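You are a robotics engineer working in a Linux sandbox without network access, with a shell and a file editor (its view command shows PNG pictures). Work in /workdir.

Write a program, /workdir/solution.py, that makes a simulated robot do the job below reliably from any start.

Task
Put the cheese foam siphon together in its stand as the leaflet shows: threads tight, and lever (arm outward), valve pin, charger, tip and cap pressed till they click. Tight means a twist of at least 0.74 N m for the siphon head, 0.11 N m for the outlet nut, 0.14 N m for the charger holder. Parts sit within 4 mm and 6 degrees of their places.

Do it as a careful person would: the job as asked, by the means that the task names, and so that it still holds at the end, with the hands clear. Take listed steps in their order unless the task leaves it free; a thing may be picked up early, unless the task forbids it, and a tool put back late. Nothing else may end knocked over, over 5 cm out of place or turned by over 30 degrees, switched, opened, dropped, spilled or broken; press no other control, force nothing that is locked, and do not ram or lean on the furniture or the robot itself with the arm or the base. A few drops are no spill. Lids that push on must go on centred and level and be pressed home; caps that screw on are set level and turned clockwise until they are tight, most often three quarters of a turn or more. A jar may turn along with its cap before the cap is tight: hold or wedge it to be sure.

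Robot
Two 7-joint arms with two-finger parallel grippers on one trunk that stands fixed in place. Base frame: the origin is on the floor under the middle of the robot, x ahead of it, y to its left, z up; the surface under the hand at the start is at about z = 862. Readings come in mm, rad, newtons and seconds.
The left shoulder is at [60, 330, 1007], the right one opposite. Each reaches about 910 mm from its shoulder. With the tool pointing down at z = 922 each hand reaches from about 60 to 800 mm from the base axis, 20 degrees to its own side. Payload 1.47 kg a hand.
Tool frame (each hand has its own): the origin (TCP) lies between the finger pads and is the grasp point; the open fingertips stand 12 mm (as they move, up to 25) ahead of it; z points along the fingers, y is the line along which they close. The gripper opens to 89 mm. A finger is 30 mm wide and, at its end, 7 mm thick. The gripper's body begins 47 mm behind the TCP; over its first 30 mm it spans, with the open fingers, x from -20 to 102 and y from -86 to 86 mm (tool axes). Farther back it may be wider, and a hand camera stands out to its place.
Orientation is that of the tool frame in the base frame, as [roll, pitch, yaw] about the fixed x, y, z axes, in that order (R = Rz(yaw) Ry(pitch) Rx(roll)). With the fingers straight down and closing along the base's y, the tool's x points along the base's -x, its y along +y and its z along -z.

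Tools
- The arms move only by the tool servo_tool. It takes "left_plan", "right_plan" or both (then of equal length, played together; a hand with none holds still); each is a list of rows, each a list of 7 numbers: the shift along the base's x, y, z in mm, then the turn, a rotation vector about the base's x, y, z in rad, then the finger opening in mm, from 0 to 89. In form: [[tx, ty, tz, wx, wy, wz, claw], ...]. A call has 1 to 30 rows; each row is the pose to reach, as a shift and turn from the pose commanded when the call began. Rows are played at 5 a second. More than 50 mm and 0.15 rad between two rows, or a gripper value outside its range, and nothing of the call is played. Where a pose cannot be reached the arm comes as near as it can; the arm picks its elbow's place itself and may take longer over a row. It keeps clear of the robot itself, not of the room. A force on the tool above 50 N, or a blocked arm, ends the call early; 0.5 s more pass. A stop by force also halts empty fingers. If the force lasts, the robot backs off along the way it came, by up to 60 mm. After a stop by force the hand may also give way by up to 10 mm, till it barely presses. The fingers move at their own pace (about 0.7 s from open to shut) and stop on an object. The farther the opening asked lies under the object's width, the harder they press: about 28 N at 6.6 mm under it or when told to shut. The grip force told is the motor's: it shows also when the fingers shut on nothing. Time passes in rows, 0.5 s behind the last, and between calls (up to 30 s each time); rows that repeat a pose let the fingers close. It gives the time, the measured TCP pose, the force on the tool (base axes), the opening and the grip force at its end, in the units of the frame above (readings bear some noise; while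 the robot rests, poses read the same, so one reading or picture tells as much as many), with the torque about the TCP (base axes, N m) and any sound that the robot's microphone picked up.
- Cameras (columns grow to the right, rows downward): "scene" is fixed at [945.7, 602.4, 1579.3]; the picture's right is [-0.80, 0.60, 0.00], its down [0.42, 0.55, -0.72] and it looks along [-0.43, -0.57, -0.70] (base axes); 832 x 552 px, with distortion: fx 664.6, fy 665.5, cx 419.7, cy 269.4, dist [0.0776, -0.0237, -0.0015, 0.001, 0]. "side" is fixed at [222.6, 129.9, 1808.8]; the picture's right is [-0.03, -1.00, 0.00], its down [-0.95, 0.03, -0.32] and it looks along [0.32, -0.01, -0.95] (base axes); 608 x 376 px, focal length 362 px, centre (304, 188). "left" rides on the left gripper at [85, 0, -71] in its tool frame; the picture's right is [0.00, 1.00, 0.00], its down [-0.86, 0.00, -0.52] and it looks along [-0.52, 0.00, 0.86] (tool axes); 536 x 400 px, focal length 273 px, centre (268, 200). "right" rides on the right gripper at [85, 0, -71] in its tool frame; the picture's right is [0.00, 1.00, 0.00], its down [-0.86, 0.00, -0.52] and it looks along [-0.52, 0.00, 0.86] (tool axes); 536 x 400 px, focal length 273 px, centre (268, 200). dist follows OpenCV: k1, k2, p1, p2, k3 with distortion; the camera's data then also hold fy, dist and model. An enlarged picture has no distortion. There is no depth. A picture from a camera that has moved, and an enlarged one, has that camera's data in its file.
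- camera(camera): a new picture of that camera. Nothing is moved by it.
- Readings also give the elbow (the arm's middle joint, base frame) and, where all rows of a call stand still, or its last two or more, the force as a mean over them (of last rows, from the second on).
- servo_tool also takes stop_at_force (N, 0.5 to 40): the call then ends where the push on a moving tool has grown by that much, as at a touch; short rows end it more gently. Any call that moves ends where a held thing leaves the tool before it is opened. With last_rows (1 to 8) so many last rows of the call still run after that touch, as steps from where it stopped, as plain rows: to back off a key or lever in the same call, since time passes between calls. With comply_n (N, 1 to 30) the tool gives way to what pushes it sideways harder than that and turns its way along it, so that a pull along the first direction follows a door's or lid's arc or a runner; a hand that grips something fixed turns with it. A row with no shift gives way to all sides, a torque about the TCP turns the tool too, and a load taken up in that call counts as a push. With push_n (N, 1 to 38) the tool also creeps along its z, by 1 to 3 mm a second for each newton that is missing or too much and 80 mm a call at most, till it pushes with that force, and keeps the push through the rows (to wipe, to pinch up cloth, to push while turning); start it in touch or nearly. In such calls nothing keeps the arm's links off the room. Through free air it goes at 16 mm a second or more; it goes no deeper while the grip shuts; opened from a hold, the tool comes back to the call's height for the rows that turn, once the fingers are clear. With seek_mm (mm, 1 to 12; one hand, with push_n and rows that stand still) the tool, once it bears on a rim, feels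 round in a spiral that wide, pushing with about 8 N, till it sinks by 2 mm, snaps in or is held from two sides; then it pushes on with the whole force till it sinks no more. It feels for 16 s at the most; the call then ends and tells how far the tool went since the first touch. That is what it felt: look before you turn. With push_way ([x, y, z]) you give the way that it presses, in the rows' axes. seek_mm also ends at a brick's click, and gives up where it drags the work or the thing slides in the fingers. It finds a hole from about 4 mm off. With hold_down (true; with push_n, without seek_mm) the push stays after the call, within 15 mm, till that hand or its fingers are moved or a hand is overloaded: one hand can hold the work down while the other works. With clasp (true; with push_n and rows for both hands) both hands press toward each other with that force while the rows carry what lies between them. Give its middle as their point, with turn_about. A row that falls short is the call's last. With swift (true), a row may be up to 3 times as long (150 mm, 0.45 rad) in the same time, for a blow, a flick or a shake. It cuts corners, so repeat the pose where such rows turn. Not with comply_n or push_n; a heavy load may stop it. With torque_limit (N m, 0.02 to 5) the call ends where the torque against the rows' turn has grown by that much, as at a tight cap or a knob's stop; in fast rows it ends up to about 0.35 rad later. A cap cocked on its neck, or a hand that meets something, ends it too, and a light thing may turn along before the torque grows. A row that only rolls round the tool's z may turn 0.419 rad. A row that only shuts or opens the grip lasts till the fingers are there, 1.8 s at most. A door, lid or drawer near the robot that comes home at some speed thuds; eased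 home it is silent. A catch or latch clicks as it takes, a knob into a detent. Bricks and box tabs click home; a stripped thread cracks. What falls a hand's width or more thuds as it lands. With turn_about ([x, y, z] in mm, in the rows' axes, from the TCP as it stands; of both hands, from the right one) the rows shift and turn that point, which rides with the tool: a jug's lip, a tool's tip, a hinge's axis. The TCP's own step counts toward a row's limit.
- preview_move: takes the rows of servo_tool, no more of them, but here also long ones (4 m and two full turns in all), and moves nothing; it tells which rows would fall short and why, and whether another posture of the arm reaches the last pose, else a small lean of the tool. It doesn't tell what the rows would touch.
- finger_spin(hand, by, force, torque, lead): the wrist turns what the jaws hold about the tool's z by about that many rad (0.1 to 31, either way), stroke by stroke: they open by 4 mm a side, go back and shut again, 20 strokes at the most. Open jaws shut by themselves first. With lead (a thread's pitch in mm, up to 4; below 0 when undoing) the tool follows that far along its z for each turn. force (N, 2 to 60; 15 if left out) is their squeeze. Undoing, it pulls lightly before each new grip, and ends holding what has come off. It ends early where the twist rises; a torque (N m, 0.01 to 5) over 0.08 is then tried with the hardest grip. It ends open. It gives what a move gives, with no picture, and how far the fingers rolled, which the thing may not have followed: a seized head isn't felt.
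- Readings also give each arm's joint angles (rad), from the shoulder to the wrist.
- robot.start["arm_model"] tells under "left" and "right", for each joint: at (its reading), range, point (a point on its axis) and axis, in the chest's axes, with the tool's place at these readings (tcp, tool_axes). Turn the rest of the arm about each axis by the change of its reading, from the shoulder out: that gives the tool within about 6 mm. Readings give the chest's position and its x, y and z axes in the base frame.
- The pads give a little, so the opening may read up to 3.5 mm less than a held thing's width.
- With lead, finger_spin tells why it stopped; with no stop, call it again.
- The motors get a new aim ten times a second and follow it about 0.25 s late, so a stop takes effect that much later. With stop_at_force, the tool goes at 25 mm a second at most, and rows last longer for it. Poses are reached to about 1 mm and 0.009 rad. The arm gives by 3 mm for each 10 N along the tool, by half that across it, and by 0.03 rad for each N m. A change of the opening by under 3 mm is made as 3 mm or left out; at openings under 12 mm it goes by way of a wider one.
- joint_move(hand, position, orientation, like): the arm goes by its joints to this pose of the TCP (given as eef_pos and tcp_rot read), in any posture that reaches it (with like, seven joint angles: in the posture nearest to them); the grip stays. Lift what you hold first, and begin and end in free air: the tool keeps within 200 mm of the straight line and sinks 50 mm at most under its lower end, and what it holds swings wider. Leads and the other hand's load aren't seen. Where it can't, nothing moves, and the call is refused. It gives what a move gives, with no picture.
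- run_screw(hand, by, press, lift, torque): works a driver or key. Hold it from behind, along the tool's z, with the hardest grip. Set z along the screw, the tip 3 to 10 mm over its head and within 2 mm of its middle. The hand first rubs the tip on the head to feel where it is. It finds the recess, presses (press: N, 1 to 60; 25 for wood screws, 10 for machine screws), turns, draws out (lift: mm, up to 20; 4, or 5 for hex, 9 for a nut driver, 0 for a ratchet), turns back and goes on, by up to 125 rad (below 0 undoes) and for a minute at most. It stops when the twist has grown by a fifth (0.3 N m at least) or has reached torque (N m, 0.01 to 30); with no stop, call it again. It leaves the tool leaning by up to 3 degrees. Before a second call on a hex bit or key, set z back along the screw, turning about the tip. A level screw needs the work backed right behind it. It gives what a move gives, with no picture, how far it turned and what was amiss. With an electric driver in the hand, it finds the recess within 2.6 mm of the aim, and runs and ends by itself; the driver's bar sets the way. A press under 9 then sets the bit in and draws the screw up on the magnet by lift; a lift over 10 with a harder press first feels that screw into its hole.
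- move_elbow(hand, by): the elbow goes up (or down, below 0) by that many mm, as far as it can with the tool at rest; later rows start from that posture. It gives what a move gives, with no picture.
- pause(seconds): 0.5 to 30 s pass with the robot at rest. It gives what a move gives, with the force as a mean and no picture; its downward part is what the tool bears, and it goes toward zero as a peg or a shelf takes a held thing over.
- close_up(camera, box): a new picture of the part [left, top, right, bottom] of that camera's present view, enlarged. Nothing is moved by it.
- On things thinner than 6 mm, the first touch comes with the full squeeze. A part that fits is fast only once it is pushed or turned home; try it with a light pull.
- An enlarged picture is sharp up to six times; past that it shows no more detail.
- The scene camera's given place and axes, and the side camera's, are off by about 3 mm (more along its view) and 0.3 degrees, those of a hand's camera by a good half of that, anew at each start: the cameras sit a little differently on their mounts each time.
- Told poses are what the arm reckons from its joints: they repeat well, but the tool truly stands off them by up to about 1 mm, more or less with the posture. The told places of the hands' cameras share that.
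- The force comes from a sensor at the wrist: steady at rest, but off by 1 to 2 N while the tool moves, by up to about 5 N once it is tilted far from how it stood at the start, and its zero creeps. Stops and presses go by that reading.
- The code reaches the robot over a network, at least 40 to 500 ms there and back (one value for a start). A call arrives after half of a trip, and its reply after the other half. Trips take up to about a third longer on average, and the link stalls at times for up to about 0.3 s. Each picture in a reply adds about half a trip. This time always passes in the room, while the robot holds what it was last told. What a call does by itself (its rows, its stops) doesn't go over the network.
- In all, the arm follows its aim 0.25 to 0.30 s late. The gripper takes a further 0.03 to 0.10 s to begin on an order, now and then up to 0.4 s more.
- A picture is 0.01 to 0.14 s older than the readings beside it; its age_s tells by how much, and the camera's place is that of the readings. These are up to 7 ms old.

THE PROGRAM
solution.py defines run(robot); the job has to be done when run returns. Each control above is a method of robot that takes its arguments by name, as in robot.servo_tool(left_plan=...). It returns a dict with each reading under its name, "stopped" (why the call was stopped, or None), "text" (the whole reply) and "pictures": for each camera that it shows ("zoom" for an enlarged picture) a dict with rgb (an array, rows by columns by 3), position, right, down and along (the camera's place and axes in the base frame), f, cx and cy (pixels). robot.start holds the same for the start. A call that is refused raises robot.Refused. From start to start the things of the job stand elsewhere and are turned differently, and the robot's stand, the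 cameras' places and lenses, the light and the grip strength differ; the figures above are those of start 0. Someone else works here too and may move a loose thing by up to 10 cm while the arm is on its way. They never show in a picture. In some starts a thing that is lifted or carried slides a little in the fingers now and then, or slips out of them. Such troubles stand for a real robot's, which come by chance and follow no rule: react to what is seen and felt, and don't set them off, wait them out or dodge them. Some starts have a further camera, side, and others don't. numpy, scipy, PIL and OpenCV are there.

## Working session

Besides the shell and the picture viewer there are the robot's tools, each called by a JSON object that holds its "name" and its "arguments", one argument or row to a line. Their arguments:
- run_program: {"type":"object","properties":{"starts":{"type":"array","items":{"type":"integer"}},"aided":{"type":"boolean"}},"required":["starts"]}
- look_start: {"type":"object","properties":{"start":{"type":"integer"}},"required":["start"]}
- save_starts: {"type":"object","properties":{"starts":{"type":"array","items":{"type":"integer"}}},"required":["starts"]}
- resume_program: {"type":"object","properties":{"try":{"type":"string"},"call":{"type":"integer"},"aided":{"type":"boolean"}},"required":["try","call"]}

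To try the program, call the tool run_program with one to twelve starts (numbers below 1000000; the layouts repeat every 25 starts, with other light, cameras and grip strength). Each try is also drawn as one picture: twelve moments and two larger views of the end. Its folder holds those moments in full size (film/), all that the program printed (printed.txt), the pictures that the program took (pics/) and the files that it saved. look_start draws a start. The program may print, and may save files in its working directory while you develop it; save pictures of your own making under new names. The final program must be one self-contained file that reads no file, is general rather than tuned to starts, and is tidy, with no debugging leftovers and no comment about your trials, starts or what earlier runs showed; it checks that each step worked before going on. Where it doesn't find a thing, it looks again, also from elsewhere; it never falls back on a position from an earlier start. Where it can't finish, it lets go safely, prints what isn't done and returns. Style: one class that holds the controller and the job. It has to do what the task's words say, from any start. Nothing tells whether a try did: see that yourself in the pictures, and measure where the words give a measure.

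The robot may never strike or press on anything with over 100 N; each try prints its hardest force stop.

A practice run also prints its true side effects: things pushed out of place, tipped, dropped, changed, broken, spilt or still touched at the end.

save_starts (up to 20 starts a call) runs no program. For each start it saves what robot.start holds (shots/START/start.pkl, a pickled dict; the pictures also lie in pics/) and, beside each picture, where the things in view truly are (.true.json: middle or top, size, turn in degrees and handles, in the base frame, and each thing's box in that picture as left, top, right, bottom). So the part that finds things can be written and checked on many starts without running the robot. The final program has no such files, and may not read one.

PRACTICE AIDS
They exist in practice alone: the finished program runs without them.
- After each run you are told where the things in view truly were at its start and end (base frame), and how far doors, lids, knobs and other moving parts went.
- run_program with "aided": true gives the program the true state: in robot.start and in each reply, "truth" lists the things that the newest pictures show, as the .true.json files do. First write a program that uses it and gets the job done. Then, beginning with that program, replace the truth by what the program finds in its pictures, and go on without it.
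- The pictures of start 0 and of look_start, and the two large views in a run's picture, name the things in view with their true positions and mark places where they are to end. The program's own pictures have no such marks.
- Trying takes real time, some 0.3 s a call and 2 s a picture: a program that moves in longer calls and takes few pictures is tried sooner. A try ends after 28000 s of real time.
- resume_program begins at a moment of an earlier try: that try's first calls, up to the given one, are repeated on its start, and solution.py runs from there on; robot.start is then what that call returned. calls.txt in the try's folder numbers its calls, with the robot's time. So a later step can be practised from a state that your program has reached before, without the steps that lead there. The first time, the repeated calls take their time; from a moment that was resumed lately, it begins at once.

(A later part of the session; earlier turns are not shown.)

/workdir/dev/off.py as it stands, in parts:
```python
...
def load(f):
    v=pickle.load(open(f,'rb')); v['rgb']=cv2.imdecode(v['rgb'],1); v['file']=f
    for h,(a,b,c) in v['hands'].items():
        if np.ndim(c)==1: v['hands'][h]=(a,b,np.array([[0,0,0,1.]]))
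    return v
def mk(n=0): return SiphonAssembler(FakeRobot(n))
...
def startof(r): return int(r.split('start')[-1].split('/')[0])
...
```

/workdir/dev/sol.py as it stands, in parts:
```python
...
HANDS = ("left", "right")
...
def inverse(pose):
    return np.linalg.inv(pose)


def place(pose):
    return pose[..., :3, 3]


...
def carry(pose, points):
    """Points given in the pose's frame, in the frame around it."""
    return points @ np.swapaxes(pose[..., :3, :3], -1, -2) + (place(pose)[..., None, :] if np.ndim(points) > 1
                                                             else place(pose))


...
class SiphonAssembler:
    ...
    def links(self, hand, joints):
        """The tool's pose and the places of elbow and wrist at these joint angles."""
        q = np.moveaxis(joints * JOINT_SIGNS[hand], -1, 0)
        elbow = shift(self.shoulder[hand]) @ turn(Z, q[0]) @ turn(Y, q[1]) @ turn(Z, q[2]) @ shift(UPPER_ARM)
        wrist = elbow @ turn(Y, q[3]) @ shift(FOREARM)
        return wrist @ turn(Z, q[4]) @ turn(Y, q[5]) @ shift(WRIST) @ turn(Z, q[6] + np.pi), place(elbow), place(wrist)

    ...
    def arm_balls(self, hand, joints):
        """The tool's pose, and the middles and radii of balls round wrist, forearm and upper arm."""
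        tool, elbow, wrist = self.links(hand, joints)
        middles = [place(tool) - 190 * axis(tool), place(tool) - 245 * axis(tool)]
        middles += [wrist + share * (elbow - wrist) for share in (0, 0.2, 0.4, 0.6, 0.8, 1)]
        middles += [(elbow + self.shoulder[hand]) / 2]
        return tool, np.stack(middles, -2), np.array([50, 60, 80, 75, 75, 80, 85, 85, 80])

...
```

```bash
cd /workdir
cat src/1_init.py; sed -n 1,62p src/2_plan.py; ls runs | tail -20
```

```text
class SiphonAssembler:
    """The controller of both arms and their cameras, and the job itself."""

    def __init__(self, robot):
        self.robot = robot
        self.state = dict(robot.start)
        model = robot.start["arm_model"]
        self.shoulder = {h: np.add(robot.start["chest position"], model[h]["point"][0]) for h in HANDS}
        self.limits = {h: np.array(model[h]["range"]) for h in HANDS}
        self.claw = {h: 89.0 for h in HANDS}
        self.aimed = {h: place(self.tool(h)) for h in HANDS}
        self.held = {h: None for h in HANDS}      # (part, its pose in the tool frame)
        self.gripped = {}                         # the opening with which each hand took its part
        self.poses = {}                           # of the things that are not in a hand
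        self.lost = {}                            # where to look first for parts that slipped or weren't seen
        self.unclear = []                         # spots where a part didn't show in the hand's own shade
        self.built = []                           # the parts that sit in the siphon
        self.done = []                            # those of them that are fast and checked
        self.misses = []                          # tool poses where a grip has failed
        self.clicks = 0
        self.mat = None
        self.site = None                          # where the stand is to be
        self.lane = []                            # points on its way there, while it isn't there yet
        self.lenses = dict(robot.start["pictures"])
        self.mount = {h: inverse(self.tool(h)) @ self.camera_pose(self.lenses[h]) for h in HANDS}
        self.mount_error = {h: np.zeros(3) for h in HANDS}
        self.mat_colour = {}
        self.cache = {}

    # ------------------------------------------------------------------ readings and plain moves

    def command(self, control, **arguments):
        reply = getattr(self.robot, control)(**arguments)
        self.state.update(reply)
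        self.clicks += bool(re.search("heard:.*(snap|click)", reply["text"]))
        return reply

    def tool(self, hand):
        pose = shift(self.state[hand + "_eef_pos"])
        pose[:3, :3] = Rotation.from_euler("xyz", self.state[hand + "_tcp_rot"]).as_matrix()
        return pose

    def joints(self, hand):
        return np.array(self.state[hand + "_joint angles"])

    def opening(self, hand):
        return float(np.clip(self.state[hand + "_gripper_width"], 0, 89))

    def force(self, hand):
        return np.array(self.state[hand + "_contact_force"])

    def nudge(self, hand, by=(0, 0, 0), rotation=(0, 0, 0), claw=None, pace=30.0, swing=0.14, rest=0, **options):
        """Shift and turn the tool along a straight line, by pace mm and swing rad a row at most."""
        if claw is not None:
            self.claw[hand] = float(np.clip(claw, 0, 89))
        count = int(np.clip(np.ceil(max(size(by) / pace, size(rotation) / swing)), 1, 30 - rest))
        rows = [[float(v) for v in np.r_[by, rotation] * min(i + 1, count) / count] + [self.claw[hand]]
                for i in range(count + rest)]
        reply = self.command("servo_tool", **{hand + "_plan": rows}, **options)
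        self.aimed[hand] = place(self.tool(hand)) if reply["stopped"] else self.aimed[hand] + by
        return reply

    def slide(self, hand, goal, **options):
        now = self.tool(hand)
        return self.nudge(hand, place(goal) - place(now), twist(now, goal), **options)

    # ------------------------------------------------------------------ postures, clearance and paths

    def links(self, hand, joints):
        """The tool's pose and the places of elbow and wrist at these joint angles."""
        q = np.moveaxis(joints * JOINT_SIGNS[hand], -1, 0)
        elbow = shift(self.shoulder[hand]) @ turn(Z, q[0]) @ turn(Y, q[1]) @ turn(Z, q[2]) @ shift(UPPER_ARM)
        wrist = elbow @ turn(Y, q[3]) @ shift(FOREARM)
        return wrist @ turn(Z, q[4]) @ turn(Y, q[5]) @ shift(WRIST) @ turn(Z, q[6] + np.pi), place(elbow), place(wrist)

    def posture(self, hand, tools, swing, flip):
        """Joint angles for the tool poses with the elbow swung so far, and their strain (inf: out of reach)."""
        upper, fore = size(UPPER_ARM), size(FOREARM)
        kinks = np.arctan2(UPPER_ARM[0], UPPER_ARM[2]), np.arctan2(-FOREARM[0], FOREARM[2])
        z = axis(tools)
        back = place(tools) - WRIST[2] * z - self.shoulder[hand]
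        x6 = flip * unit(np.cross(np.cross(back - upper * Z, z), z))
        for _ in range(9):
            wrist = back - WRIST[0] * x6
            span, out = size(wrist)[..., None], unit(wrist)
            along = np.clip((upper ** 2 - fore ** 2 + span ** 2) / (2 * span), -upper, upper)
            up = unit(Z - out * out[..., 2:])
            bend = np.cos(swing) * up + np.sin(swing) * np.cross(out, up)
            elbow = along * out + np.sqrt(upper ** 2 - along ** 2) * bend
            y4, lower = np.cross(bend, out), unit(wrist - elbow)
            z4 = np.cos(kinks[1]) * lower + np.sin(kinks[1]) * np.cross(y4, lower)
            y6 = flip * unit(np.cross(z4, z))
            unsettled = size(np.cross(y6, z) - x6)
            x6 = unit(0.3 * x6 + np.cross(y6, z))
        x4 = np.cross(y4, z4)
        q4 = sum(kinks) + np.arccos(np.clip(dot(unit(elbow), lower), -1, 1))
        x3 = np.cos(q4)[..., None] * x4 + np.sin(q4)[..., None] * z4
        z3 = np.cross(x3, y4)
        side = np.where(x3[..., 2] > 0, -1, 1)
        q = np.stack([bearing(side[..., None] * z3), side * np.arccos(np.clip(z3[..., 2], -1, 1)),
                      np.arctan2(side * y4[..., 2], -side * x3[..., 2]), q4,
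                      np.arctan2(-dot(y6, x4), dot(y6, y4)), np.arctan2(dot(np.cross(z4, z), y6), dot(z4, z)),
                      np.arctan2(-dot(axis(tools, 0), y6), -dot(axis(tools, 0), x6))], -1) * JOINT_SIGNS[hand]
        spare = np.minimum(q - self.limits[hand][:, 0], self.limits[hand][:, 1] - q).min(-1)
        span = span[..., 0]
        strain = (0.5 * swing ** 2 + 4 * np.maximum(0.5 - spare, 0) + 4 * np.maximum(0.6 - abs(q[..., 5]), 0)
                  + np.maximum(span - 600, 0) / 25 + np.maximum(280 - span, 0) / 50
                  + 2 * np.maximum(q[..., 5] - 2.3, 0) + (q[..., 5] < 0) + 5 * np.maximum(-q[..., 5] - 0.7, 0)
                  + np.maximum(160 - size(wrist[..., :2]), 0) / 50
                  + np.maximum(-np.sign(self.shoulder[hand][1]) * wrist[..., 1] - wrist[..., 0] - 30, 0) / 80)
        good = (unsettled < 0.02) & (spare > 0.12) & (span < 638) & (span > 210) & (abs(q[..., 5]) > 0.25)
        return q, np.where(good & (q[..., 5] < 2.7) & (elbow[..., 2] > 40), strain, np.inf)

    def balls(self, name):
        """Balls (x, y, z, radius) that fill a thing out, in its own frame."""
        if ("balls", name) not in self.cache:
            found = []
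            for profile, local in self.pieces(name):
                for (r0, z0, _), (r1, z1, _) in zip(PROFILES[profile], PROFILES[profile][1:]):
                    if z1 <= z0:
                        continue
                    ball = min(r0, r1, (z1 - z0) / 2 + 0.5, 14)
                    for share in np.linspace(0, 1, 1 + int((z1 - z0) / max(ball, 3))):
                        height = z0 + ball - 0.5 + share * (z1 - z0 - 2 * ball + 1)
                        ring = np.interp(height, (z0, z1), (r0, r1)) - ball
                        points = ring * heading(circle(1 + int(2 * np.pi * ring / max(ball, 8)))) + height * Z
                        found += [(*p, ball) for p in carry(local, points)]
            for low, high, _ in BOXES.get(name, []):
083_start292
083_start294
083_start296
083_start297
083_start298
083_start299
083_start300
083_start301
084_start292
085_start292
086_start292
087_start297
088_start302
088_start303
088_start304
088_start305
088_start306
088_start307
088_start308
088_start309
```

```bash
cd /workdir; cat dev/t_room.py; cat dev/auditall; cat dev/audit.py; cat dev/dry.py; cat dev/hook.py; cat dev/e7.py; cat dev/mk
```

```text
from off import *
ims=[]
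for n in (7,0,1,6,9,11,22,4,8,10,13,18):
    s=mk(n); V={c:s.develop(c,s.lenses[c]) for c in ('scene','side',*HANDS)}; s.find_mat([V[c] for c in('scene',*HANDS)])
    k=5.; x,y=np.meshgrid(np.arange(700,-900,-k),np.arange(-300,-1500,-k),indexing='ij')
    P=carry(s.mat,np.stack([x,y,0*x-862],-1).reshape(-1,3)).reshape(*x.shape,3)
    row=[]
    for c in ('right','side'):
        im=s.sample(V[c]['rgb'],s.project(V[c],P))[:,:,::-1]; im=np.ascontiguousarray((255*np.clip(im/140.,0,1)**.7).astype(np.uint8))
        for yy in range(-400,-1500,-200): cv2.putText(im,str(-yy//100),(int((-300-yy)/k)-4,316),0,.35,(0,255,255),1); cv2.line(im,(int((-300-yy)/k),295),(int((-300-yy)/k),305),(0,255,255))
        for xx in range(600,-900,-200): cv2.putText(im,'-%d'%(xx//100),(0,int((700-xx)/k)+3),0,.35,(0,255,255),1)
        sh=carry(inverse(s.mat),s.shoulder['right']); cv2.circle(im,(int((-300-sh[1])/k),int((700-sh[0])/k)),4,(0,0,255),-1)
        cv2.putText(im,'%d %s'%(n,c),(60,12),0,.45,(0,255,0),1); row.append(im)
    ims.append(row[0])
sheet(ims,6)
#!/bin/bash
cd /workdir; cat src/*.py dev/hook.py > dev/soldev.py; export OMP_NUM_THREADS=1 OPENBLAS_NUM_THREADS=1
echo "$@" | xargs -n1 -P2 python3 dev/audit.py > tmp/audit.txt 2>&1
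sed 's/| [a-z]* [lr][0-4]\.[0-9]\/[-0-9]* /./g' tmp/audit.txt | cut -c1-520
"""dry run with an audit of all servo moves against the model; N = layout + 25*seed (seed>0: random head yaw, one moved part)"""
import sys; sys.path.insert(0,'/workdir/dev')
from dry import *
import io, contextlib
class Audit(Dry):
    def __init__(s,n):
        super().__init__(n%25); s.rng=np.random.default_rng(n); s.seed=n//25; s.last=None; s.seen=set(); s.turned=False
    def hunt(s,names,ruled_out=()):
        if ruled_out: return False
        r=super().hunt(names)
        if s.seed and len(names)>1:
            for name in s.rng.choice(PARTS[1:],2,replace=False):
                old=s.poses.pop(name); s.poses[name]=old
                for _ in range(50):
                    p=shift(s.rng.uniform(20,100)*heading(s.rng.uniform(0,7)))@displaced(old,s.extent(name)[0],np.r_[0,0,0,0,0,s.rng.uniform(-1,1)])
                    p=shift((MAT_Z-s.bottom(name,p))*Z)@p; b=s.balls_at(name,p)
                    o=np.concatenate([s.balls_at(k,q) for k,q in s.poses.items() if k!=name])
                    if s.mat_margin(b[:,:3]).min()>10 and (cdist(b[:,:2],o[:,:2])-b[:,3:]-o[:,3]).min()>12: s.poses[name]=s.T[name]=p; break
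        return r
    def read_turn(s,*a):
        if s.seed and not s.turned: s.poses['head']=s.poses['head']@turn(Z,s.rng.uniform(0,7)); s.turned=True
        return True
    def park(s,hand,insist=True):
        if sys._getframe(1).f_code.co_name=='set_jaws': s.out.append('jaws(%s %s)'%(sys._getframe(2).f_code.co_name,s.built[-1:][0][:3] if s.built else ''))
        if sys._getframe(1).f_code.co_name=='clear_way': s.out.append('away(%s)'%s.held[OTHER[hand]][0])
        return super().park(hand,insist)
    def command(s,c,**k):
        if c!='servo_tool': return Dry.command(s,c,**k)
        h='left' if 'left_plan' in k else 'right'; t0=s.tool(h); w0=s.opening(h); q0=s.joints(h)
        f=sys._getframe(2)
        while f.f_code.co_name in('slide','steer','roll'): f=f.f_back
        who=f.f_code.co_name; g=f.f_back if who=='close_in' else f; name=g.f_locals.get('name'); L=g.f_locals; who=g.f_code.co_name
        s.caller=f; r=Dry.command(s,c,**k); w1=s.opening(h); row=np.array(k[h+'_plan'][-1][:6])
        if who=='let_go' and name is None: ok={'bottle'} if f.f_back.f_code.co_name=='screw' else {'lever'}
        else: ok={'steady':{'bottle'},'point_lever':{'lever'},'turn_siphon':{'head'},'screw':{name},'set_jaws':set()}.get(who,{name})
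        for share in np.linspace(0,1,7)[1:]:
            t=displaced(t0,np.zeros(3),row*share)[None]; w=w0+share*(w1-w0)
            things={k:s.balls_at(k,p) for k,p in s.poses.items()}
            keep=s.poses; s.poses={}; things['other']=s.obstacles(h); s.poses=keep
            for thing,b in things.items():
                if size(b[:,:3]-place(t[0])).min()>260 or (name,thing) in(('gasket','gasket'),('gasket','sieve')) or who=='turn_siphon' and thing in PARTS[:5] or (name,thing)==('pin','head') and who in('set_in','let_go'): continue
                g=s.hand_clearance(t,w,b)[0]
                if g<(-1.5-4*(who=='set_in') if thing not in ok else -5) and g<s.hand_clearance(t,w,np.array([[0,0,0,1.]]))[0]-1e-6 and (who,name,thing) not in s.seen:
                    s.seen.add((who,name,thing)); s.out.append('HIT(%s %s>%s %.0f)'%(who,name,thing,g))
                if s.held[h] and thing not in s.built and thing!='other':
                    a=s.balls_at(s.held[h][0],t[0]@s.held[h][1]); g=(cdist(a[:,:3],b[:,:3])-a[:,3:]-b[:,3]).min()
                    if g<-2 and ('load',who,name,thing) not in s.seen: s.seen.add(('load',who,name,thing)); s.out.append('LOAD(%s %s>%s %.0f)'%(who,name,thing,g))
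        g=s.arm_clearance(h,s.joints(h)[None],s.obstacles(h))[0]
        if g<-8 and ('arm',who,name) not in s.seen: s.seen.add(('arm',who,name)); s.out.append('ARM(%s %s %.0f)'%(who,name,g))
        return r
for n in map(int,sys.argv[1:]*(__name__=='__main__')):
    s=Audit(n); t=time.time(); buf=io.StringIO()
    try:
        with contextlib.redirect_stdout(buf): s.run()
    except Exception: traceback.print_exc(-1,file=sys.stdout)
    print(n,' '.join(s.out),*[l for l in buf.getvalue().split('\n') if l and not l.startswith('The ')],'c',s.calls,flush=True)
"""kinematic dry run of the planning on true poses"""
import sys; sys.path.insert(0,'/workdir/dev')
from off import *
from t_plan import truth
class Dry(SiphonAssembler):
    def __init__(s,n):
        super().__init__(FakeRobot(n)); s.T={k:truth_pose(k,t) for k,t in truth(n).items()}; s.out=[]; s.calls=0; s.n=n
        if os.path.exists('/workdir/tmp/poses%d.pkl'%n): s.T.update(pickle.load(open('/workdir/tmp/poses%d.pkl'%n,'rb')))
    def setq(s,h,q):
        t=s.links(h,q)[0]; s.state[h+'_joint angles']=list(q); s.state[h+'_eef_pos']=list(place(t)); s.state[h+'_tcp_rot']=angles(t)
    def command(s,c,**k):
        s.calls+=1
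        if c=='joint_move': s.setq(k['hand'],np.array(k['like']))
        elif c=='servo_tool':
            h='left' if 'left_plan' in k else 'right'; t0=s.tool(h); q=s.joints(h)
            for row in k[h+'_plan'][::-1][::3][::-1]:
                goal=displaced(t0,np.zeros(3),np.array(row[:6]))
                for _ in range(8):
                    tools=s.links(h,q+np.r_[np.zeros((1,7)),1e-4*np.eye(7)])[0]
                    m=np.c_[(place(goal)-place(tools))/150,Rotation.from_matrix(goal[:3,:3]@tools[:,:3,:3].swapaxes(1,2)).as_rotvec()]
                    if size(m[0])<1e-4: break
                    J=(m[0]-m[1:])/1e-4; q=np.clip(q+J@np.linalg.solve(J.T@J+1e-3*np.eye(6),m[0]),*s.limits[h].T)
            s.setq(h,q); f=getattr(s,'caller',None) or sys._getframe(2)
            while f.f_code.co_name in('slide','steer'): f=f.f_back
            if size(place(s.tool(h)-goal))>2: s.out.append('SHORT(%s %.0f)'%(f.f_code.co_name,size(place(s.tool(h)-goal))))
            w=row[6]; g=0
            if f.f_code.co_name=='close_in' and w in(0,28): f=f.f_back; w=w or f.f_locals['width']-1; g=28
            elif f.f_code.co_name=='steady' and w==0: w=61; g=28
            elif s.held[h] : w=s.opening(h); g=28
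            s.state[h+'_gripper_width']=w; s.state[h+'_grasp_force']=g
            s.clicks+='push_n' in k; s.state[h+'_contact_force']=[0,0,k.get('push_n',0)]
        return {'stopped':None,'text':''}
    def find_mat(s,v): s.mat=pickle.load(open('/workdir/tmp/mats.pkl','rb'))[s.n]; return True
    def find_leaflet(s): s.poses['leaflet']=s.T.get('leaflet',s.mat@shift(237,0,-12)@turn(Y,.52))
    def hunt(s,names,ruled_out=()):
        for k in [k for k in names if k in s.T]: s.poses[k]=s.settled(k,s.T[k],place(s.T[k])+380*Z)
        return True
    def look_again(s,h,name,*a): return {'pose':s.poses[name]}
    def shoot(s,h,*a): return {'pose':s.tool(h)@s.mount[h]}
    def measure(s,name,pose,spread,views):
        if len(views)<2+(name not in s.built): s.out.append('VIEWS%d'%len(views))
        return pose,np.ones(2)
    def fit_turn(s,*a): return True
    def reach(s,hand,routes,costs=0.0,**o):
        r=super().reach(hand,routes,costs,**o)
        if r is None:
            k=s.rank(hand,routes,costs,**o); ob=s.obstacles(hand); f=sys._getframe(1).f_code.co_name
            s.out.append('<%s %s n%d c%s>'%(f,hand[0],len(k),s.clearance(hand,np.array([s.joints(hand)]+[q[2] for q in k[:1]]),ob).round()))
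            d={k:v for k,v in s.__dict__.items() if k not in('robot','cache','lenses','caller','rng')}
            pickle.dump((d,hand,routes,costs,o),open('/workdir/tmp/fail%d_%s.pkl'%(s.n,f),'wb'))
        return r
    def centre(s,*a): return True
    def likeness(s,*a): return [1]
    def sight(s,v,g,sp): return {'score':-size(twist(g['lever'],s.seat('lever'))) if 'lever' in g else 1}
    def read_turn(s,*a): return True
    def wind(s,h,name,stroke):
        if stroke!=STROKE: s.out.append('STROKE%.1f'%stroke)
        return True
    def plan_pick(s,name,onward):
        r=super().plan_pick(name,onward)
        if sys._getframe(1).f_code.co_name not in('put_down','in_the_way'):
            k=abs(s.grips(name,s.poses[name])[3][r[2]])-1 if r[1] else 57
            s.out.append('%s%s %s%.1f/%d%s'%('| ' if onward==s.ways_in else '~',name[:3],(r[1] or '-')[0],r[0],(k%120//5-11)*15+1000*(k//120),'' if r[3]==16 else '!'))
        return r
for m in 'move_stand point_lever pick put_down line_up steady crown press screw turn_siphon make_room'.split():
    def w(s,*a,m=m):
        r=getattr(SiphonAssembler,m)(s,*a)
        if not r: s.out.append('FAIL-'+m)
        if m=='pick' and a[0]=='stand': s.out.append(str(s.site[:2].round()))
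        return r
    setattr(Dry,m,w)
if __name__=='__main__':
    for n in map(int,sys.argv[1:]):
        s=Dry(n); t=time.time()
        try: s.run()
        except Exception: traceback.print_exc(-1,file=sys.stdout)
        print(n,' '.join(s.out),'calls',s.calls,'%.0fs'%(time.time()-t),flush=True)

import time, pickle, traceback, sys
np.set_printoptions(precision=2,suppress=True,linewidth=170)
def truth_pose(n,t):
    c=np.array(t['centre'],float); a=np.radians(t['yaw']); H=t['size'][2]
    if n=='leaflet': return shift(c[0],c[1],850)@turn(Z,a+np.pi/2)@shift(-95.5,0,0)@turn(Y,LEAFLET_LEAN)
    if t['tilt']<30 and n!='lever': return shift(c-H/2*Z)@turn(Z,a)
    if n=='lever': return shift(c)@turn(Z,a-np.radians(22.5)+np.pi)@turn(X,-np.pi/2)@shift(-12.7,0,5)
    a+={'nut':-np.pi/2,'pin':-np.pi/2,'charger':np.pi}.get(n,0)
    return shift(c)@turn(Z,a)@turn(Y,np.pi/2)@shift(0,0,-H/2)
class Dev(SiphonAssembler):
    verbose=False
    def __init__(s,robot):
        s.truth={}; s.snaps={}; s.n=0; s.calls=0; s.tag=''; s.t0=time.time(); s.tcall=0
        super().__init__(robot); s.jot(robot.start)
    def jot(s,r):
        for t in r.get('truth') or []:
            n=t['name'].split()[-1]; o=s.truth.get(n); s.truth[n]=t
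            if o and n in getattr(s,'poses',{}) and size(np.subtract(o['centre'],t['centre']))>6 and size(s.middle(n)-t['centre'])>7: print('   MOVED',n,o['centre'],t['centre'],'tilt',t['tilt'],'call',s.calls)
    def tr(s,*names):
        for n in names:
            t=s.truth.get(n)
            if t: print('      truth',n,t['centre'],'yaw',t['yaw'],'tilt',t['tilt'],t['foot_top_z'])
    def snap(s):
        d={k:v for k,v in s.__dict__.items() if k not in('robot','state','cache','lenses','snaps')}
        d['lenses']={c:dict(p,rgb=p['rgb'].shape) for c,p in s.lenses.items()}
        d['state']={k:v for k,v in s.state.items() if k.startswith(HANDS)}
        s.snaps[s.calls]=pickle.dumps(d)
    @classmethod
    def resumed(c,robot):
        import base64,zlib
        s=c.__new__(c); s.__dict__.update(pickle.loads(zlib.decompress(base64.b64decode(SNAP))))
        for p in s.lenses.values(): p['rgb']=np.zeros(p['rgb'],np.uint8)
        s.robot=robot; s.state=dict(robot.start); s.cache={}; s.snaps={}; s.t0=time.time(); s.tcall=0; s.jot(robot.start)
        return s
    def peek(s,*names):
        s.command('camera',camera='scene'); s.tr(*names)
    def measure(s,name,pose,spread,views):
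        p=SEATS[name][0]; b=s.poses[p]; s.sc=[]; q,score=super().measure(name,pose,spread,views); sc=np.reshape(s.sc,(-1,2))[-len(views):]
        print('   measure',name,[v['id'] for v in views],'score %.2f'%np.sort(sc,0)[-2:].mean(0).min(),'part moved',s.middle(name,q)-s.middle(name,pose),twist(pose,q),'siphon moved',place(s.poses[p]-b),twist(b,s.poses[p])[2:],'offset',*s.offset(name,q),s.err(name,q),s.err(p,s.poses[p]),*sc.T)
        return q,score
    sc=[]
    def sight(s,*a):
        g=super().sight(*a); s.sc=s.sc[-20:]+[g['score']]; return g
    def gather(s,hand,name,*a):
        s.tag='set'+name; return super().gather(hand,name,*a)
    def command(s,control,**k):
        s.snap(); t=time.time(); s.calls+=1
        try: r=super().command(control,**k)
        except s.robot.Refused as e:
            print('#%d REFUSED'%s.calls,control,k.get('hand'),np.array(k.get('position',0)),e); s.calls-=1; raise
        s.jot(r); s.tcall+=time.time()-t
        if control in('camera','close_up'):
            if 'heard' in r['text']: print('#%d'%s.calls,control,re.findall('heard.*',r['text']))
            return r
        h=k.get('hand') or ('left' if 'left_plan' in k else 'right')
        extra=[l[:230] for l in r['text'].split('\n') if not l.startswith(('clock','chest','left_','right_','left joints allow','right joints allow'))]
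        f=sys._getframe(1); who=[]
        while f and len(who)<3:
            if f.f_code.co_name not in('nudge','slide','swing','<genexpr>','reach','command','wrapper'): who.append(f.f_code.co_name)
            f=f.f_back
        o={a:(round(b,2) if isinstance(b,float) else b) for a,b in k.items() if not a.endswith('plan') and a not in('like','position','orientation','hand','push_way','turn_about')}
        if control=='joint_move':
            d=abs(s.joints(h)-k['like']).max()
            print('#%d t%.0f %s %s jm'%(s.calls,r['clock'],'<'.join(who[:2]),h[0]),np.array(k['position']).round(),'q',s.joints(h).round(1),'DEV %.2f'%d if d>0.25 else '',*extra)
        else:
            F=lambda v,d=1:','.join('%g'%(round(float(x),d)+0) for x in v)
            row=k[h+'_plan'][-1] if control=='servo_tool' else None
            print('#%d t%.0f %s %s'%(s.calls,r['clock'],'<'.join(who[:2]),h[0]),'%s r%.2f c%.0f'%(F(row[:3]),size(np.array(row[3:6])),row[6]) if row else control,*['%s=%s'%(a[:4],b) for a,b in o.items()],'->',F(r[h+'_eef_pos']),'F',F(r[h+'_contact_force']),'M',F(r[h+'_ft_torque'],2),'w%g g%.0f'%(r[h+'_gripper_width'],r[h+'_grasp_force']),'(%.0fs)'%(time.time()-t),*[e.replace('the force on the tool changed by as much as was asked','touch').replace("; the commanded pose now lies on the row's line, as far along as the tool got",'') for e in extra])
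        return r
    def develop(s,camera,picture):
        v=super().develop(camera,picture); s.n+=1; v['id']=s.n
        d=dict(v,truth=dict(s.truth),poses=dict(s.poses),held=dict(s.held),mat=s.mat,built=list(s.built),mount_error=dict(s.mount_error),mat_colour=dict(s.mat_colour))
        d['rgb']=cv2.imencode('.png',v['rgb'])[1]
        pickle.dump(d,open('v%03d_%s_%s.pkl'%(s.n,camera,s.tag),'wb'))
        return v
    def err(s,n,pose):
        t=s.truth.get(n)
        if not t: return ''
        c=carry(pose,np.array([12.3,0,-5.3]) if n=='lever' else np.array([0,0,162.]) if n=='leaflet' else t['size'][2]/2*Z)
        return 'err %s tilt %.0f/%d'%((c-t['centre']).round(1),np.degrees(np.arccos(np.clip(pose[2,2],-1,1))),t['tilt'])
    def note(s,g,n):
        ok=super().note(g,n)
        if 'pose' not in g: print('   NOT seen',g); return ok
        print('   seen' if ok else '   NOT seen',g['name'],'v%s'%g.get('view',{}).get('id'),'worth %.2f score %.2f shown %.2f'%(g['worth'],g['score'],g['shown']),s.middle(g['name'],g['pose']).round(1),s.err(g['name'],g['pose']))
        return ok
    def close_look(s,c,n,p):
        s.tag=n; return super().close_look(c,n,p)
    def scan(s,c):
        s.tag='scan'; return super().scan(c)
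for _m in 'work move_stand point_lever install relay put_down fetch pick line_up lower set_in screw press sits hunt calibrate turn_siphon examine plan_pick steady crown turn_over'.split():
    def wrapper(s,*a,_m=_m):
        if _m in('install','relay'): print('=====' if _m=='install' else '~~~~~',a[0],'call',s.calls,'real %.0f'%(time.time()-s.t0))
        n=a[0] if a and isinstance(a[0],str) else ''
        if n in HANDS and s.held[n]: n=s.held[n][0]
        try: r=getattr(SiphonAssembler,_m)(s,*a)
        except Exception:
            if _m=='work': traceback.print_exc(file=sys.stdout)
            raise
        if _m=='work': return
        if _m!='plan_pick' or sys._getframe(1).f_code.co_name!='put_down': print('  >',_m,n,bool(r) if isinstance(r,dict) else r,'FAILED' if not r else '',s.mount_error[n] if _m=='calibrate' else '')
        if _m in('lower','sits','press','put_down'): s.peek(n)
        return r
    setattr(Dev,_m,wrapper)
def finish(s):
    s.snap(); pickle.dump(s.snaps,open('snaps.pkl','wb'))
    import resource; print('real %.0f s, in calls %.0f s, cpu %.0f s, pictures %d, %d MB'%(time.time()-s.t0,s.tcall,time.process_time(),s.n,resource.getrusage(0).ru_maxrss/1000)); print(' '*2400)
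def run(robot):
    s=Dev.resumed(robot) if 'SNAP' in globals() else Dev(robot)
    try:
        if s.done:
            s.done+=itertools.takewhile(s.install,PARTS[len(s.done):]); s.withdraw(); print(s.done)
        else: s.run()
        s.peek(*PARTS)
    except Exception: traceback.print_exc(file=sys.stdout)
    finish(s)
#!/bin/bash
# mk [experiment [run call]]: build solution.py (with dev hooks if an experiment is named; with the saved state of run at call)
cd /workdir; cat src/*.py > dev/sol.py
if [ -n "$1" ]; then cat dev/sol.py dev/hook.py dev/$1.py > solution.py; else cp dev/sol.py solution.py; fi
if [ -n "$2" ]; then python3 -c "
import pickle,base64,zlib
print('SNAP=%r'%base64.b64encode(zlib.compress(pickle.load(open('runs/$2/snaps.pkl','rb'))[$3])))" >> solution.py; fi
cat dev/sol.py dev/hook.py > dev/soldev.py
python3 -m py_compile solution.py && date
```

```bash
cd /workdir; sed -n 62,100p src/2_plan.py; ls runs/088_start307; head -30 runs/088_start307/calls.txt | cut -c1-260; wc -l runs/088_start307/calls.txt; cat runs/088_start307/printed.txt | head -30
```

```text
            for low, high, _ in BOXES.get(name, []):
                step, ball = (16, 12) if name == "leaflet" else (7, 2)
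                spans = [np.linspace(a + ball, b - ball, 1 + int((b - a) / step)) for a, b in zip(low, high)]
                found += [(*p, ball) for p in itertools.product(*spans)]
            self.cache["balls", name] = np.array(found)
        return self.cache["balls", name]

    def balls_at(self, name, pose):
        balls = self.balls(name)
        return np.c_[carry(pose, balls[:, :3]), balls[:, 3]]

    def arm_balls(self, hand, joints):
        """The tool's pose, and the middles and radii of balls round wrist, forearm and upper arm."""
        tool, elbow, wrist = self.links(hand, joints)
        middles = [place(tool) - 190 * axis(tool), place(tool) - 245 * axis(tool)]
        middles += [wrist + share * (elbow - wrist) for share in (0, 0.2, 0.4, 0.6, 0.8, 1)]
        middles += [(elbow + self.shoulder[hand]) / 2]
        return tool, np.stack(middles, -2), np.array([50, 60, 80, 75, 75, 80, 85, 85, 80])

    def obstacles(self, hand, ignore=()):
        """Balls round all that this hand has to keep clear of."""
        found = [self.balls_at(name, pose) for name, pose in {**self.lost, **self.poses}.items() if name not in ignore]
        found.append([(*(self.shoulder[h] - drop * Z), 75) for h in HANDS for drop in (0, 70, 140)])
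        other = OTHER[hand]
        if other not in ignore:
            tool, middles, radii = self.arm_balls(other, self.joints(other))
            points = np.concatenate([np.column_stack(grid(*np.linspace(*box, 3).T))
                                     for box in hand_boxes(self.opening(other))])
            points = carry(tool, np.r_[points, points * (1, -1, 1)])
            found += [np.c_[middles, radii], np.c_[points, np.full(len(points), 4)],
                      [(*carry(tool, -115 * Z), 55)]]
            if self.held[other]:
                found.append(self.balls_at(self.held[other][0], tool @ self.held[other][1]))
        return np.concatenate(found)

    def floor(self, points):
        """The height of mat or table under the points."""
        return np.where(self.mat_margin(points) > -2, MAT_Z, TABLE_Z)

calls.txt
film
film.png
pics
printed.txt
solution.py
1 4.0 s joint_move
2 6.2 s joint_move
3 8.2 s joint_move
4 10.2 s joint_move
5 10.3 s close_up
6 10.4 s close_up
7 10.5 s close_up
8 10.6 s close_up
9 12.0 s close_up
10 13.9 s joint_move
11 15.6 s joint_move
12 15.7 s close_up
13 15.8 s close_up
14 15.9 s close_up
15 16.0 s close_up
16 18.4 s joint_move
17 19.8 s joint_move
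18 19.9 s close_up
19 20.0 s close_up
20 20.1 s close_up
21 20.2 s close_up
22 20.9 s close_up
23 21.9 s close_up
24 22.6 s close_up
25 24.7 s close_up
26 25.7 s close_up
27 26.1 s close_up
28 27.7 s close_up
29 28.6 s close_up
30 28.9 s close_up
716 runs/088_start307/calls.txt
The head is tight at 0.97 N m.
The lever is pressed home, with a click.
The pin is pressed home, with a click.
The nut is tight at 0.18 N m.
The charger is pressed home, with a click.
The holder is tight at 0.22 N m.
The tip is pressed home, with a click.
The cap is pressed home, with a click.
The siphon is put together.
```

```bash
cd /workdir; ls runs/088_start307/pics | head; ls runs/088_start307/pics | wc -l; ls runs/088_start307/film; cat dev/off.py | head -60; cat dev/expo.py | head -40
```

```text
000_left.json
000_left.png
000_right.json
000_right.png
000_scene.json
000_scene.png
000_side.json
000_side.png
006_zoom.json
006_zoom.png
264
00_0s.png
01_37s.png
02_72s.png
03_139s.png
04_200s.png
05_278s.png
06_391s.png
07_538s.png
08_740s.png
09_864s.png
10_1011s.png
11_1176s.png
import sys,glob,pickle,cv2,numpy as np,time,os
sys.path.insert(0,'/workdir/dev')
import soldev
from soldev import *
class FakeRobot:
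    def __init__(s,n): s.start=pickle.load(open('/workdir/shots/%d/start.pkl'%(n%25),'rb'))
    class Refused(Exception): pass
def load(f):
    v=pickle.load(open(f,'rb')); v['rgb']=cv2.imdecode(v['rgb'],1); v['file']=f
    for h,(a,b,c) in v['hands'].items():
        if np.ndim(c)==1: v['hands'][h]=(a,b,np.array([[0,0,0,1.]]))
    return v
def mk(n=0): return SiphonAssembler(FakeRobot(n))
def runs(): return sorted(glob.glob('/workdir/runs/00[67]_start*'))
def startof(r): return int(r.split('start')[-1].split('/')[0])
def draw(s,v,items,text='',k=1,im=None):
    if im is None:
        im=(255*(v['rgb'][:,:,::-1]/255.)**0.6).astype(np.uint8)
        im=cv2.resize(im,None,fx=k,fy=k,interpolation=cv2.INTER_CUBIC)
    for name,pose,col in items:
        P=carry(pose,s.outline(name,pose,place(v['pose']))[0]) if isinstance(name,str) else carry(pose,name)
        for p in (s.project(v,P)+.5)*k-.5:
            if abs(p).max()<5000: cv2.circle(im,(int(round(p[0]*16)),int(round(p[1]*16))),14,col,-1,cv2.LINE_AA,4)
    cv2.putText(im,text,(4,16),0,0.5,(0,255,255),1)
    return im
def sheet(ims,cols,out='/workdir/tmp/m.jpg',W=None):
    H0,W0=ims[0].shape[:2]
    if W: H0=H0*W//W0; W0=W
    ims=[cv2.resize(i,(W0,H0),interpolation=cv2.INTER_AREA) for i in ims]
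    while len(ims)%cols: ims.append(np.zeros_like(ims[0]))
    cv2.imwrite(out,np.vstack([np.hstack(ims[i:i+cols]) for i in range(0,len(ims),cols)]),[cv2.IMWRITE_JPEG_QUALITY,88])
def at(run,call):
    s=mk(startof(run)); d=pickle.loads(pickle.load(open('/workdir/runs/%s/snaps.pkl'%run,'rb'))[call]); d.pop('lenses')
    s.__dict__.update(d); return s
def plan_view(s,text='',k=0.62):
    im=np.full((int(750*k),int(860*k),3),235,np.uint8)
    px=lambda p:(int((430-p[1])*k),int((950-p[0])*k))
    cv2.fillPoly(im,[np.array([px(carry(s.mat,np.r_[MAT_HALF*c,0])) for c in((1,1),(1,-1),(-1,-1),(-1,1))])],(200,230,200))
    for h in HANDS: cv2.circle(im,px(s.shoulder[h]),int(540*k),(255,150,150),1)
    for n,p in s.poses.items():
        for b in s.balls_at(n,p): cv2.circle(im,px(b),max(int(b[3]*k),1),(150,150,150),-1)
    for n,p in s.poses.items(): cv2.putText(im,n[:3],px(s.middle(n)+(-4,14,0)),0,.4,(0,0,200),1)
    cv2.putText(im,text,(4,16),0,.6,(0,0,0),1); return im
"""how much carrying happens near the table's front edge"""
import sys; sys.path.insert(0,'/workdir/dev')
from dry import *
import io, contextlib
class Expo(Dry):
    def __init__(s,n): super().__init__(n); s.ex=[]
    def hunt(s,names,ruled_out=()):
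        return False if ruled_out else super().hunt(names)
    def setq(s,h,q1):
        if sys._getframe(1).f_locals.get('c')=='joint_move' and s.held[h]:
            q0=s.joints(h); p=place(s.links(h,np.linspace(q0,q1,12))[0]@s.held[h][1])
            d=carry(inverse(s.mat),p)[:,0]+MAT_HALF[0]
            s.ex+=[(s.held[h][0],max(1.0,abs(q1-q0).max()*1.6)/12,a,b) for a,b in zip(d,p[:,2]-MAT_Z)]
        super().setq(h,q1)
for n in map(int,sys.argv[1:]):
    s=Expo(n); buf=io.StringIO()
    try:
        with contextlib.redirect_stdout(buf): s.run()
    except Exception: traceback.print_exc(-1,file=sys.stdout)
    nm=np.array([e[0] for e in s.ex]); w,d,z=np.array([e[1:] for e in s.ex]).T
    print(n,'site %.0f'%(carry(inverse(s.mat),s.site)[0]+MAT_HALF[0]),'T %.1f'%w.sum(),'<0 %.1f <40 %.1f <80 %.1f <120 %.1f'%tuple(w[d<m].sum() for m in(0,40,80,120)),'z %.0f'%np.average(z,weights=w),{str(k[:3]):int(d[nm==k].min()) for k in dict.fromkeys(nm) if d[nm==k].min()<60},'c',s.calls,'FAIL' if 'Not fitted' in buf.getvalue() else '',flush=True)
```

```bash
cd /workdir; dev/mk; cat > dev/t_elbow.py <<'E'
from off import *
for r in sorted(glob.glob('/workdir/runs/*/snaps.pkl')):
    n=startof(r.replace('/snaps.pkl',''))
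    S=pickle.load(open(r,'rb'))
    if len(S)<300: continue
    s=mk(n); best={}
    mat=None
    for c in sorted(S)[::-1]:
        d=pickle.loads(S[c])
        if mat is None: mat=d.get('mat'); s.shoulder=d['shoulder']
        if mat is None: break
        for h in HANDS:
            q=np.array(d['state'][h+'_joint angles']); t,m,rad=s.arm_balls(h,q)
            e=s.links(h,q)
            P=carry(inverse(mat),np.array([e[1],e[2],place(t)]))
            for k,p in zip(('elb','wri','tcp'),P):
                if p[1]<best.get(k,(1e9,))[0]: best[k]=(round(p[1]),c,round(p[0]),round(p[2]+862))
    if mat is not None and n%25 not in (4,8,10,13,16,18): print(r.split('/')[-2],n%25,'sh %.0f'%carry(inverse(mat),s.shoulder['right'])[1],best)
E
cd dev; timeout 300 python3 t_elbow.py | sort -k6,6 | cut -c1-170 | head -50
```

```text
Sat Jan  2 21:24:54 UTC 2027
016_start12 12 sh -583 {'elb': (-656, 488, -235, 1285), 'wri': (-506, 523, 107, 1404), 'tcp': (-484, 526, 179, 1157)}
021_start31 6 sh -535 {'elb': (-671, 46, -235, 1261), 'wri': (-489, 467, -2, 1338), 'tcp': (-451, 1, 127, 1157)}
019_start31 6 sh -535 {'elb': (-683, 313, -50, 1241), 'wri': (-473, 2, 54, 1403), 'tcp': (-451, 2, 127, 1157)}
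080_start284 9 sh -579 {'elb': (-692, 312, -302, 1268), 'wri': (-534, 313, -55, 1337), 'tcp': (-495, 14, 76, 1158)}
030_start202 2 sh -579 {'elb': (-696, 266, -203, 1278), 'wri': (-533, 515, -3, 1337), 'tcp': (-495, 384, 127, 1158)}
024_start28 3 sh -531 {'elb': (-699, 30, -176, 1245), 'wri': (-485, 31, 47, 1338), 'tcp': (-447, 12, 175, 1157)}
017_start26 1 sh -535 {'elb': (-703, 365, -196, 1237), 'wri': (-489, 35, 50, 1338), 'tcp': (-451, 1, 179, 1157)}
027_start69 19 sh -535 {'elb': (-704, 470, -120, 1252), 'wri': (-490, 31, 46, 1337), 'tcp': (-452, 1, 175, 1157)}
018_start26 1 sh -535 {'elb': (-729, 155, -211, 1208), 'wri': (-490, 214, 50, 1336), 'tcp': (-451, 1, 179, 1158)}
019_start39 14 sh -587 {'elb': (-736, 281, -99, 1265), 'wri': (-543, 175, 50, 1337), 'tcp': (-490, 578, 228, 1158)}
021_start40 15 sh -583 {'elb': (-743, 45, -152, 1255), 'wri': (-538, 96, 51, 1338), 'tcp': (-486, 212, 228, 1157)}
022_start40 15 sh -583 {'elb': (-746, 124, -86, 1255), 'wri': (-538, 96, 50, 1338), 'tcp': (-487, 637, 227, 1157)}
018_start34 9 sh -587 {'elb': (-754, 218, -138, 1244), 'wri': (-541, 202, -51, 1338), 'tcp': (-490, 148, 127, 1157)}
045_start239 14 sh -586 {'elb': (-754, 523, -90, 1252), 'wri': (-537, 205, 63, 1336), 'tcp': (-496, 615, 193, 1157)}
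027_start65 15 sh -583 {'elb': (-755, 540, -116, 1250), 'wri': (-538, 408, 50, 1338), 'tcp': (-486, 549, 228, 1157)}
019_start27 2 sh -590 {'elb': (-756, 600, -272, 1221), 'wri': (-541, 33, 9, 1337), 'tcp': (-486, 637, 184, 1157)}
024_start56 6 sh -531 {'elb': (-762, 436, -180, 1193), 'wri': (-485, 454, 1, 1336), 'tcp': (-447, 8, 131, 1157)}
019_start34 9 sh -587 {'elb': (-767, 497, -230, 1243), 'wri': (-550, 232, -23, 1307), 'tcp': (-504, 368, 79, 1157)}
022_start44 19 sh -531 {'elb': (-772, 202, -25, 1158), 'wri': (-486, 522, 46, 1337), 'tcp': (-447, 1, 175, 1158)}
024_start44 19 sh -531 {'elb': (-772, 173, -137, 1180), 'wri': (-486, 686, 45, 1337), 'tcp': (-447, 12, 175, 1157)}
027_start64 14 sh -582 {'elb': (-776, 271, -1, 1211), 'wri': (-549, 289, 66, 1338), 'tcp': (-478, 351, 237, 1157)}
022_start39 14 sh -587 {'elb': (-781, 155, -89, 1233), 'wri': (-542, 47, 50, 1337), 'tcp': (-490, 142, 228, 1158)}
024_start36 11 sh -579 {'elb': (-781, 212, -307, 1166), 'wri': (-533, 109, 2, 1337), 'tcp': (-482, 653, 179, 1156)}
017_start34 9 sh -587 {'elb': (-784, 149, 8, 1064), 'wri': (-542, 131, -51, 1338), 'tcp': (-490, 131, 127, 1158)}
030_start200 0 sh -633 {'elb': (-788, 114, -114, 1261), 'wri': (-586, 163, 60, 1338), 'tcp': (-530, 163, 237, 1158)}
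024_start32 7 sh -627 {'elb': (-803, 354, -110, 1247), 'wri': (-581, 32, 49, 1336), 'tcp': (-544, 628, 179, 1158)}
059_start287 12 sh -579 {'elb': (-807, 236, -108, 1193), 'wri': (-535, 445, 2, 1338), 'tcp': (-482, 745, 180, 1156)}
024_start37 12 sh -583 {'elb': (-808, 150, -105, 1195), 'wri': (-539, 395, 3, 1338), 'tcp': (-486, 395, 180, 1158)}
022_start30 5 sh -587 {'elb': (-811, 589, -140, 1201), 'wri': (-541, 134, 50, 1336), 'tcp': (-489, 134, 227, 1156)}
027_start74 24 sh -626 {'elb': (-814, 384, -85, 1237), 'wri': (-598, 170, 110, 1272), 'tcp': (-536, 1, 188, 1157)}
027_start24 24 sh -626 {'elb': (-815, 370, -92, 1236), 'wri': (-600, 150, 104, 1220), 'tcp': (-537, 13, 184, 1157)}
027_start49 24 sh -630 {'elb': (-816, 329, -103, 1239), 'wri': (-581, 150, 52, 1337), 'tcp': (-540, 2, 181, 1157)}
027_start67 17 sh -631 {'elb': (-816, 663, -15, 1219), 'wri': (-586, 153, 46, 1336), 'tcp': (-534, 1, 224, 1157)}
024_start25 0 sh -627 {'elb': (-823, 244, 5, 1198), 'wri': (-581, 313, 46, 1337), 'tcp': (-531, 78, 224, 1157)}
019_start42 17 sh -634 {'elb': (-856, 231, -7, 1181), 'wri': (-613, 221, 92, 1113), 'tcp': (-545, 693, 184, 1157)}
022_start42 17 sh -634 {'elb': (-857, 268, -8, 1181), 'wri': (-590, 257, 61, 1315), 'tcp': (-545, 417, 184, 1157)}
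021_start42 17 sh -634 {'elb': (-864, 234, -86, 1195), 'wri': (-586, 45, 55, 1337), 'tcp': (-530, 45, 232, 1157)}
```

```bash
cd /workdir; cat src/9_run.py; grep -n "def find_mat" -A42 src/*.py | cut -d- -f3- | head -90
```

```text
    # ------------------------------------------------------------------ the job

    def choose_site(self):
        """Choose the stand's place: where it is, unless a hand can't work on the siphon from above there."""
        here = place(self.poses["stand"])
        spots = np.r_[[here], self.mat_spots(10, -50)]
        lanes = np.linspace(here, spots, 7)[1:]
        near, far = self.spans(spots)
        costs = (np.maximum(near - EASY_REACH, 0) / 8 + np.maximum(370 - near, 0) / 30 + np.maximum(far - 600, 0) / 50
                 + size(spots - here) / 250 + np.maximum(130 - self.mat_margin(spots), 0) / 40)
        for name, pose in self.poses.items():
            gaps = np.array([self.gaps(points, name, pose)[0].min(1) - STAND_RADIUS for points in lanes])
            if name != "stand":
                costs += np.clip(1 - gaps[-1] / 50, 0, 1) + (gaps.min(0) < 8) * (0.5 if name in PARTS else 99)
        best = 0 if near[0] < EASY_REACH + 25 and far[0] < 720 else np.argmin(costs)
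        self.site, self.lane = (spots[best], lanes[:, best]) if size(spots[best] - here) > 15 else (here, [])

    def in_the_way(self, name, margin):
        """Whether a part lies this near to the stand's lane, or would be hard to take from beside the siphon."""
        if len(self.lane) and self.gaps(self.lane, name, self.poses[name])[0].min() < STAND_RADIUS + margin:
            return True
        if name == "bottle":
            return False
        self.poses["siphon"] = shift(self.site)
        cost = self.plan_pick(name, self.ways_down)[0]
        del self.poses["siphon"]
        return cost > EASY_PICK and cost > self.plan_pick(name, self.ways_down)[0] + 2

    def move_stand(self):
        """Carry the heavy stand along its lane, just clear of the mat; tells whether there was room to try."""
        tools, _, costs, _ = self.grips("stand", self.poses["stand"])
        way = self.site - place(self.poses["stand"])
        routes = shift(np.outer((0, 0, 0.33, 0.67, 1, 1), way)) @ tools[:, None] @ shift(0, 0, (-55, 0, 0, 0, 0, -45))
        plans = [(*plan, hand) for hand in HANDS
                 for plan in self.foresee(hand, routes, ("stand",), costs=costs, opening=89, room=3)[:1]]
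        if not plans:
            return False
        _, index, _, hand = min(plans)
        if self.pick("stand", hand, index, 16):
            self.nudge(hand, (self.site - place(self.scene()["stand"])) * (X + Y), pace=5, stop_at_force=10)
            self.nudge(hand, -20 * Z, pace=1.5, stop_at_force=12)
            self.let_go(hand)
            if not self.examine("stand", shift(*place(self.poses["stand"])[:2], MAT_Z)):
                del self.poses["stand"]
        return True

    def prepare(self):
        """Find everything, and give the stand a clear place within reach; tells whether the work can begin."""
        if not self.find_mat([self.develop(camera, self.lenses[camera]) for camera in ("scene", *HANDS)]):
            return False
        self.find_leaflet()
        self.hunt(SEARCH_ORDER)
        for hand in HANDS:
            if self.locate("stand"):
                self.park(OTHER[hand])
                self.calibrate(hand)
        margin = 8
        for attempt in range(8):
            if not self.locate("stand"):
                return False
            self.choose_site()
            for name in PARTS[1:]:
                if ((len(self.lane) or not attempt) and name in self.poses and self.locate(name)
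                        and self.in_the_way(name, margin)):
                    self.relay(name)
            if not len(self.lane):
                break
            margin += 0 if self.move_stand() else 20
        self.built, self.done, self.lane = ["stand"], ["stand"], []
        return self.locate("stand")

    def fasten(self, name):
        """Make a part fast in the way that it needs; tells whether it is."""
        if name in TIGHT:
            return self.screw(name)
        return name not in CLICKING or (name != "lever" or self.point_lever()) and self.press(name)

    def install(self, name):
        """Fetch a part, set it in, make it fast and check it; tells whether all that worked."""
        for _ in range(6):
            if name not in self.built:
                hand = self.fetch(name)
                if hand is None and name in self.poses and self.look_elsewhere(name):
                    continue
                if hand is None and (name in self.scene() or not self.fell_in(name)):
                    return False
                if hand and not self.set_in(hand):
                    continue
            fast = self.fasten(name)
            if name in self.built and self.sits(name) and fast:
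                return True
            if name in self.built and name == "gasket":
                self.settle_gasket()
        return False

    def withdraw(self):
        """Lay down or let go of what the hands still hold, and take them clear."""
        for hand in HANDS:
            if self.holds(hand):
                self.put_down(hand)
            elif self.opening(hand) > 3 and self.state[hand + "_grasp_force"] > 5:
                self.let_go(hand)
        for hand in HANDS:
            self.park(hand)

    def work(self):
        if self.prepare():
            self.done.extend(itertools.takewhile(self.install, PARTS[1:]))

    def run(self):
        for step in (self.work, self.withdraw):
            try:
                step()
            except (self.robot.Refused, LookupError, ValueError) as trouble:
                print("Broken off:", repr(trouble))
        missing = [name for name in PARTS[1:] if name not in self.done]
        print("Not fitted: " + ", ".join(missing) if missing else "The siphon is put together.")


def run(robot):
    SiphonAssembler(robot).run()
src/3_see.py:97:    def find_mat(self, views):
        """Lay the mat's rectangle over what is green in the views; its x points away from the robot."""
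        step, count = 4.0, 300
        x, y = np.meshgrid(np.arange(count) * step, (np.arange(count) - count / 2) * step)
        points = np.stack([x, y, np.full_like(x, MAT_Z)], -1)
        votes = np.zeros(x.shape, np.float32)
        for view in views:
            shade = np.log(cv2.GaussianBlur(view["rgb"], (0, 0), 1.5).astype(np.float32) + 12)
            green = shade @ np.float32([-0.5, 1, -0.5])
            green = self.sample(((green > 0.05) & (green < 0.3)).astype(np.float32), self.project(view, points))
            votes += (green - 0.35) * self.in_sight(view, points.reshape(-1, 3)).reshape(x.shape)
        best, sides = [], tuple(int(v) | 1 for v in 2 * MAT_HALF / step)
        for degrees in range(-90, 90):
            spin = cv2.getRotationMatrix2D((count / 2, count / 2), degrees, 1)
            cover = cv2.blur(cv2.warpAffine(votes, spin, (count, count)), sides)
            _, score, _, spot = cv2.minMaxLoc(cover)
            best.append((score, degrees, *(cv2.invertAffineTransform(spin) @ (*spot, 1))))
        score, degrees, column, row = max(best)
        self.mat = shift(column * step, (row - count / 2) * step, MAT_Z) @ turn(Z, np.radians(degrees))
        return score > 0.3

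    def overlook(self, hand, point, height=380):
        """Hold the hand's camera high over the point; tells whether it got there."""
        azimuth, elevation, roll, rise = grid(circle(12), (1.55, 1.35, 1.15, 0.95), circle(12), (0.05, 0.2))
        self.set_jaws(hand, 89)
        return self.reach(hand, self.aim(hand, point, azimuth, elevation, height, roll, rise),
                          5 * (1.55 - elevation) + 2 * rise, room=20) is not None
```

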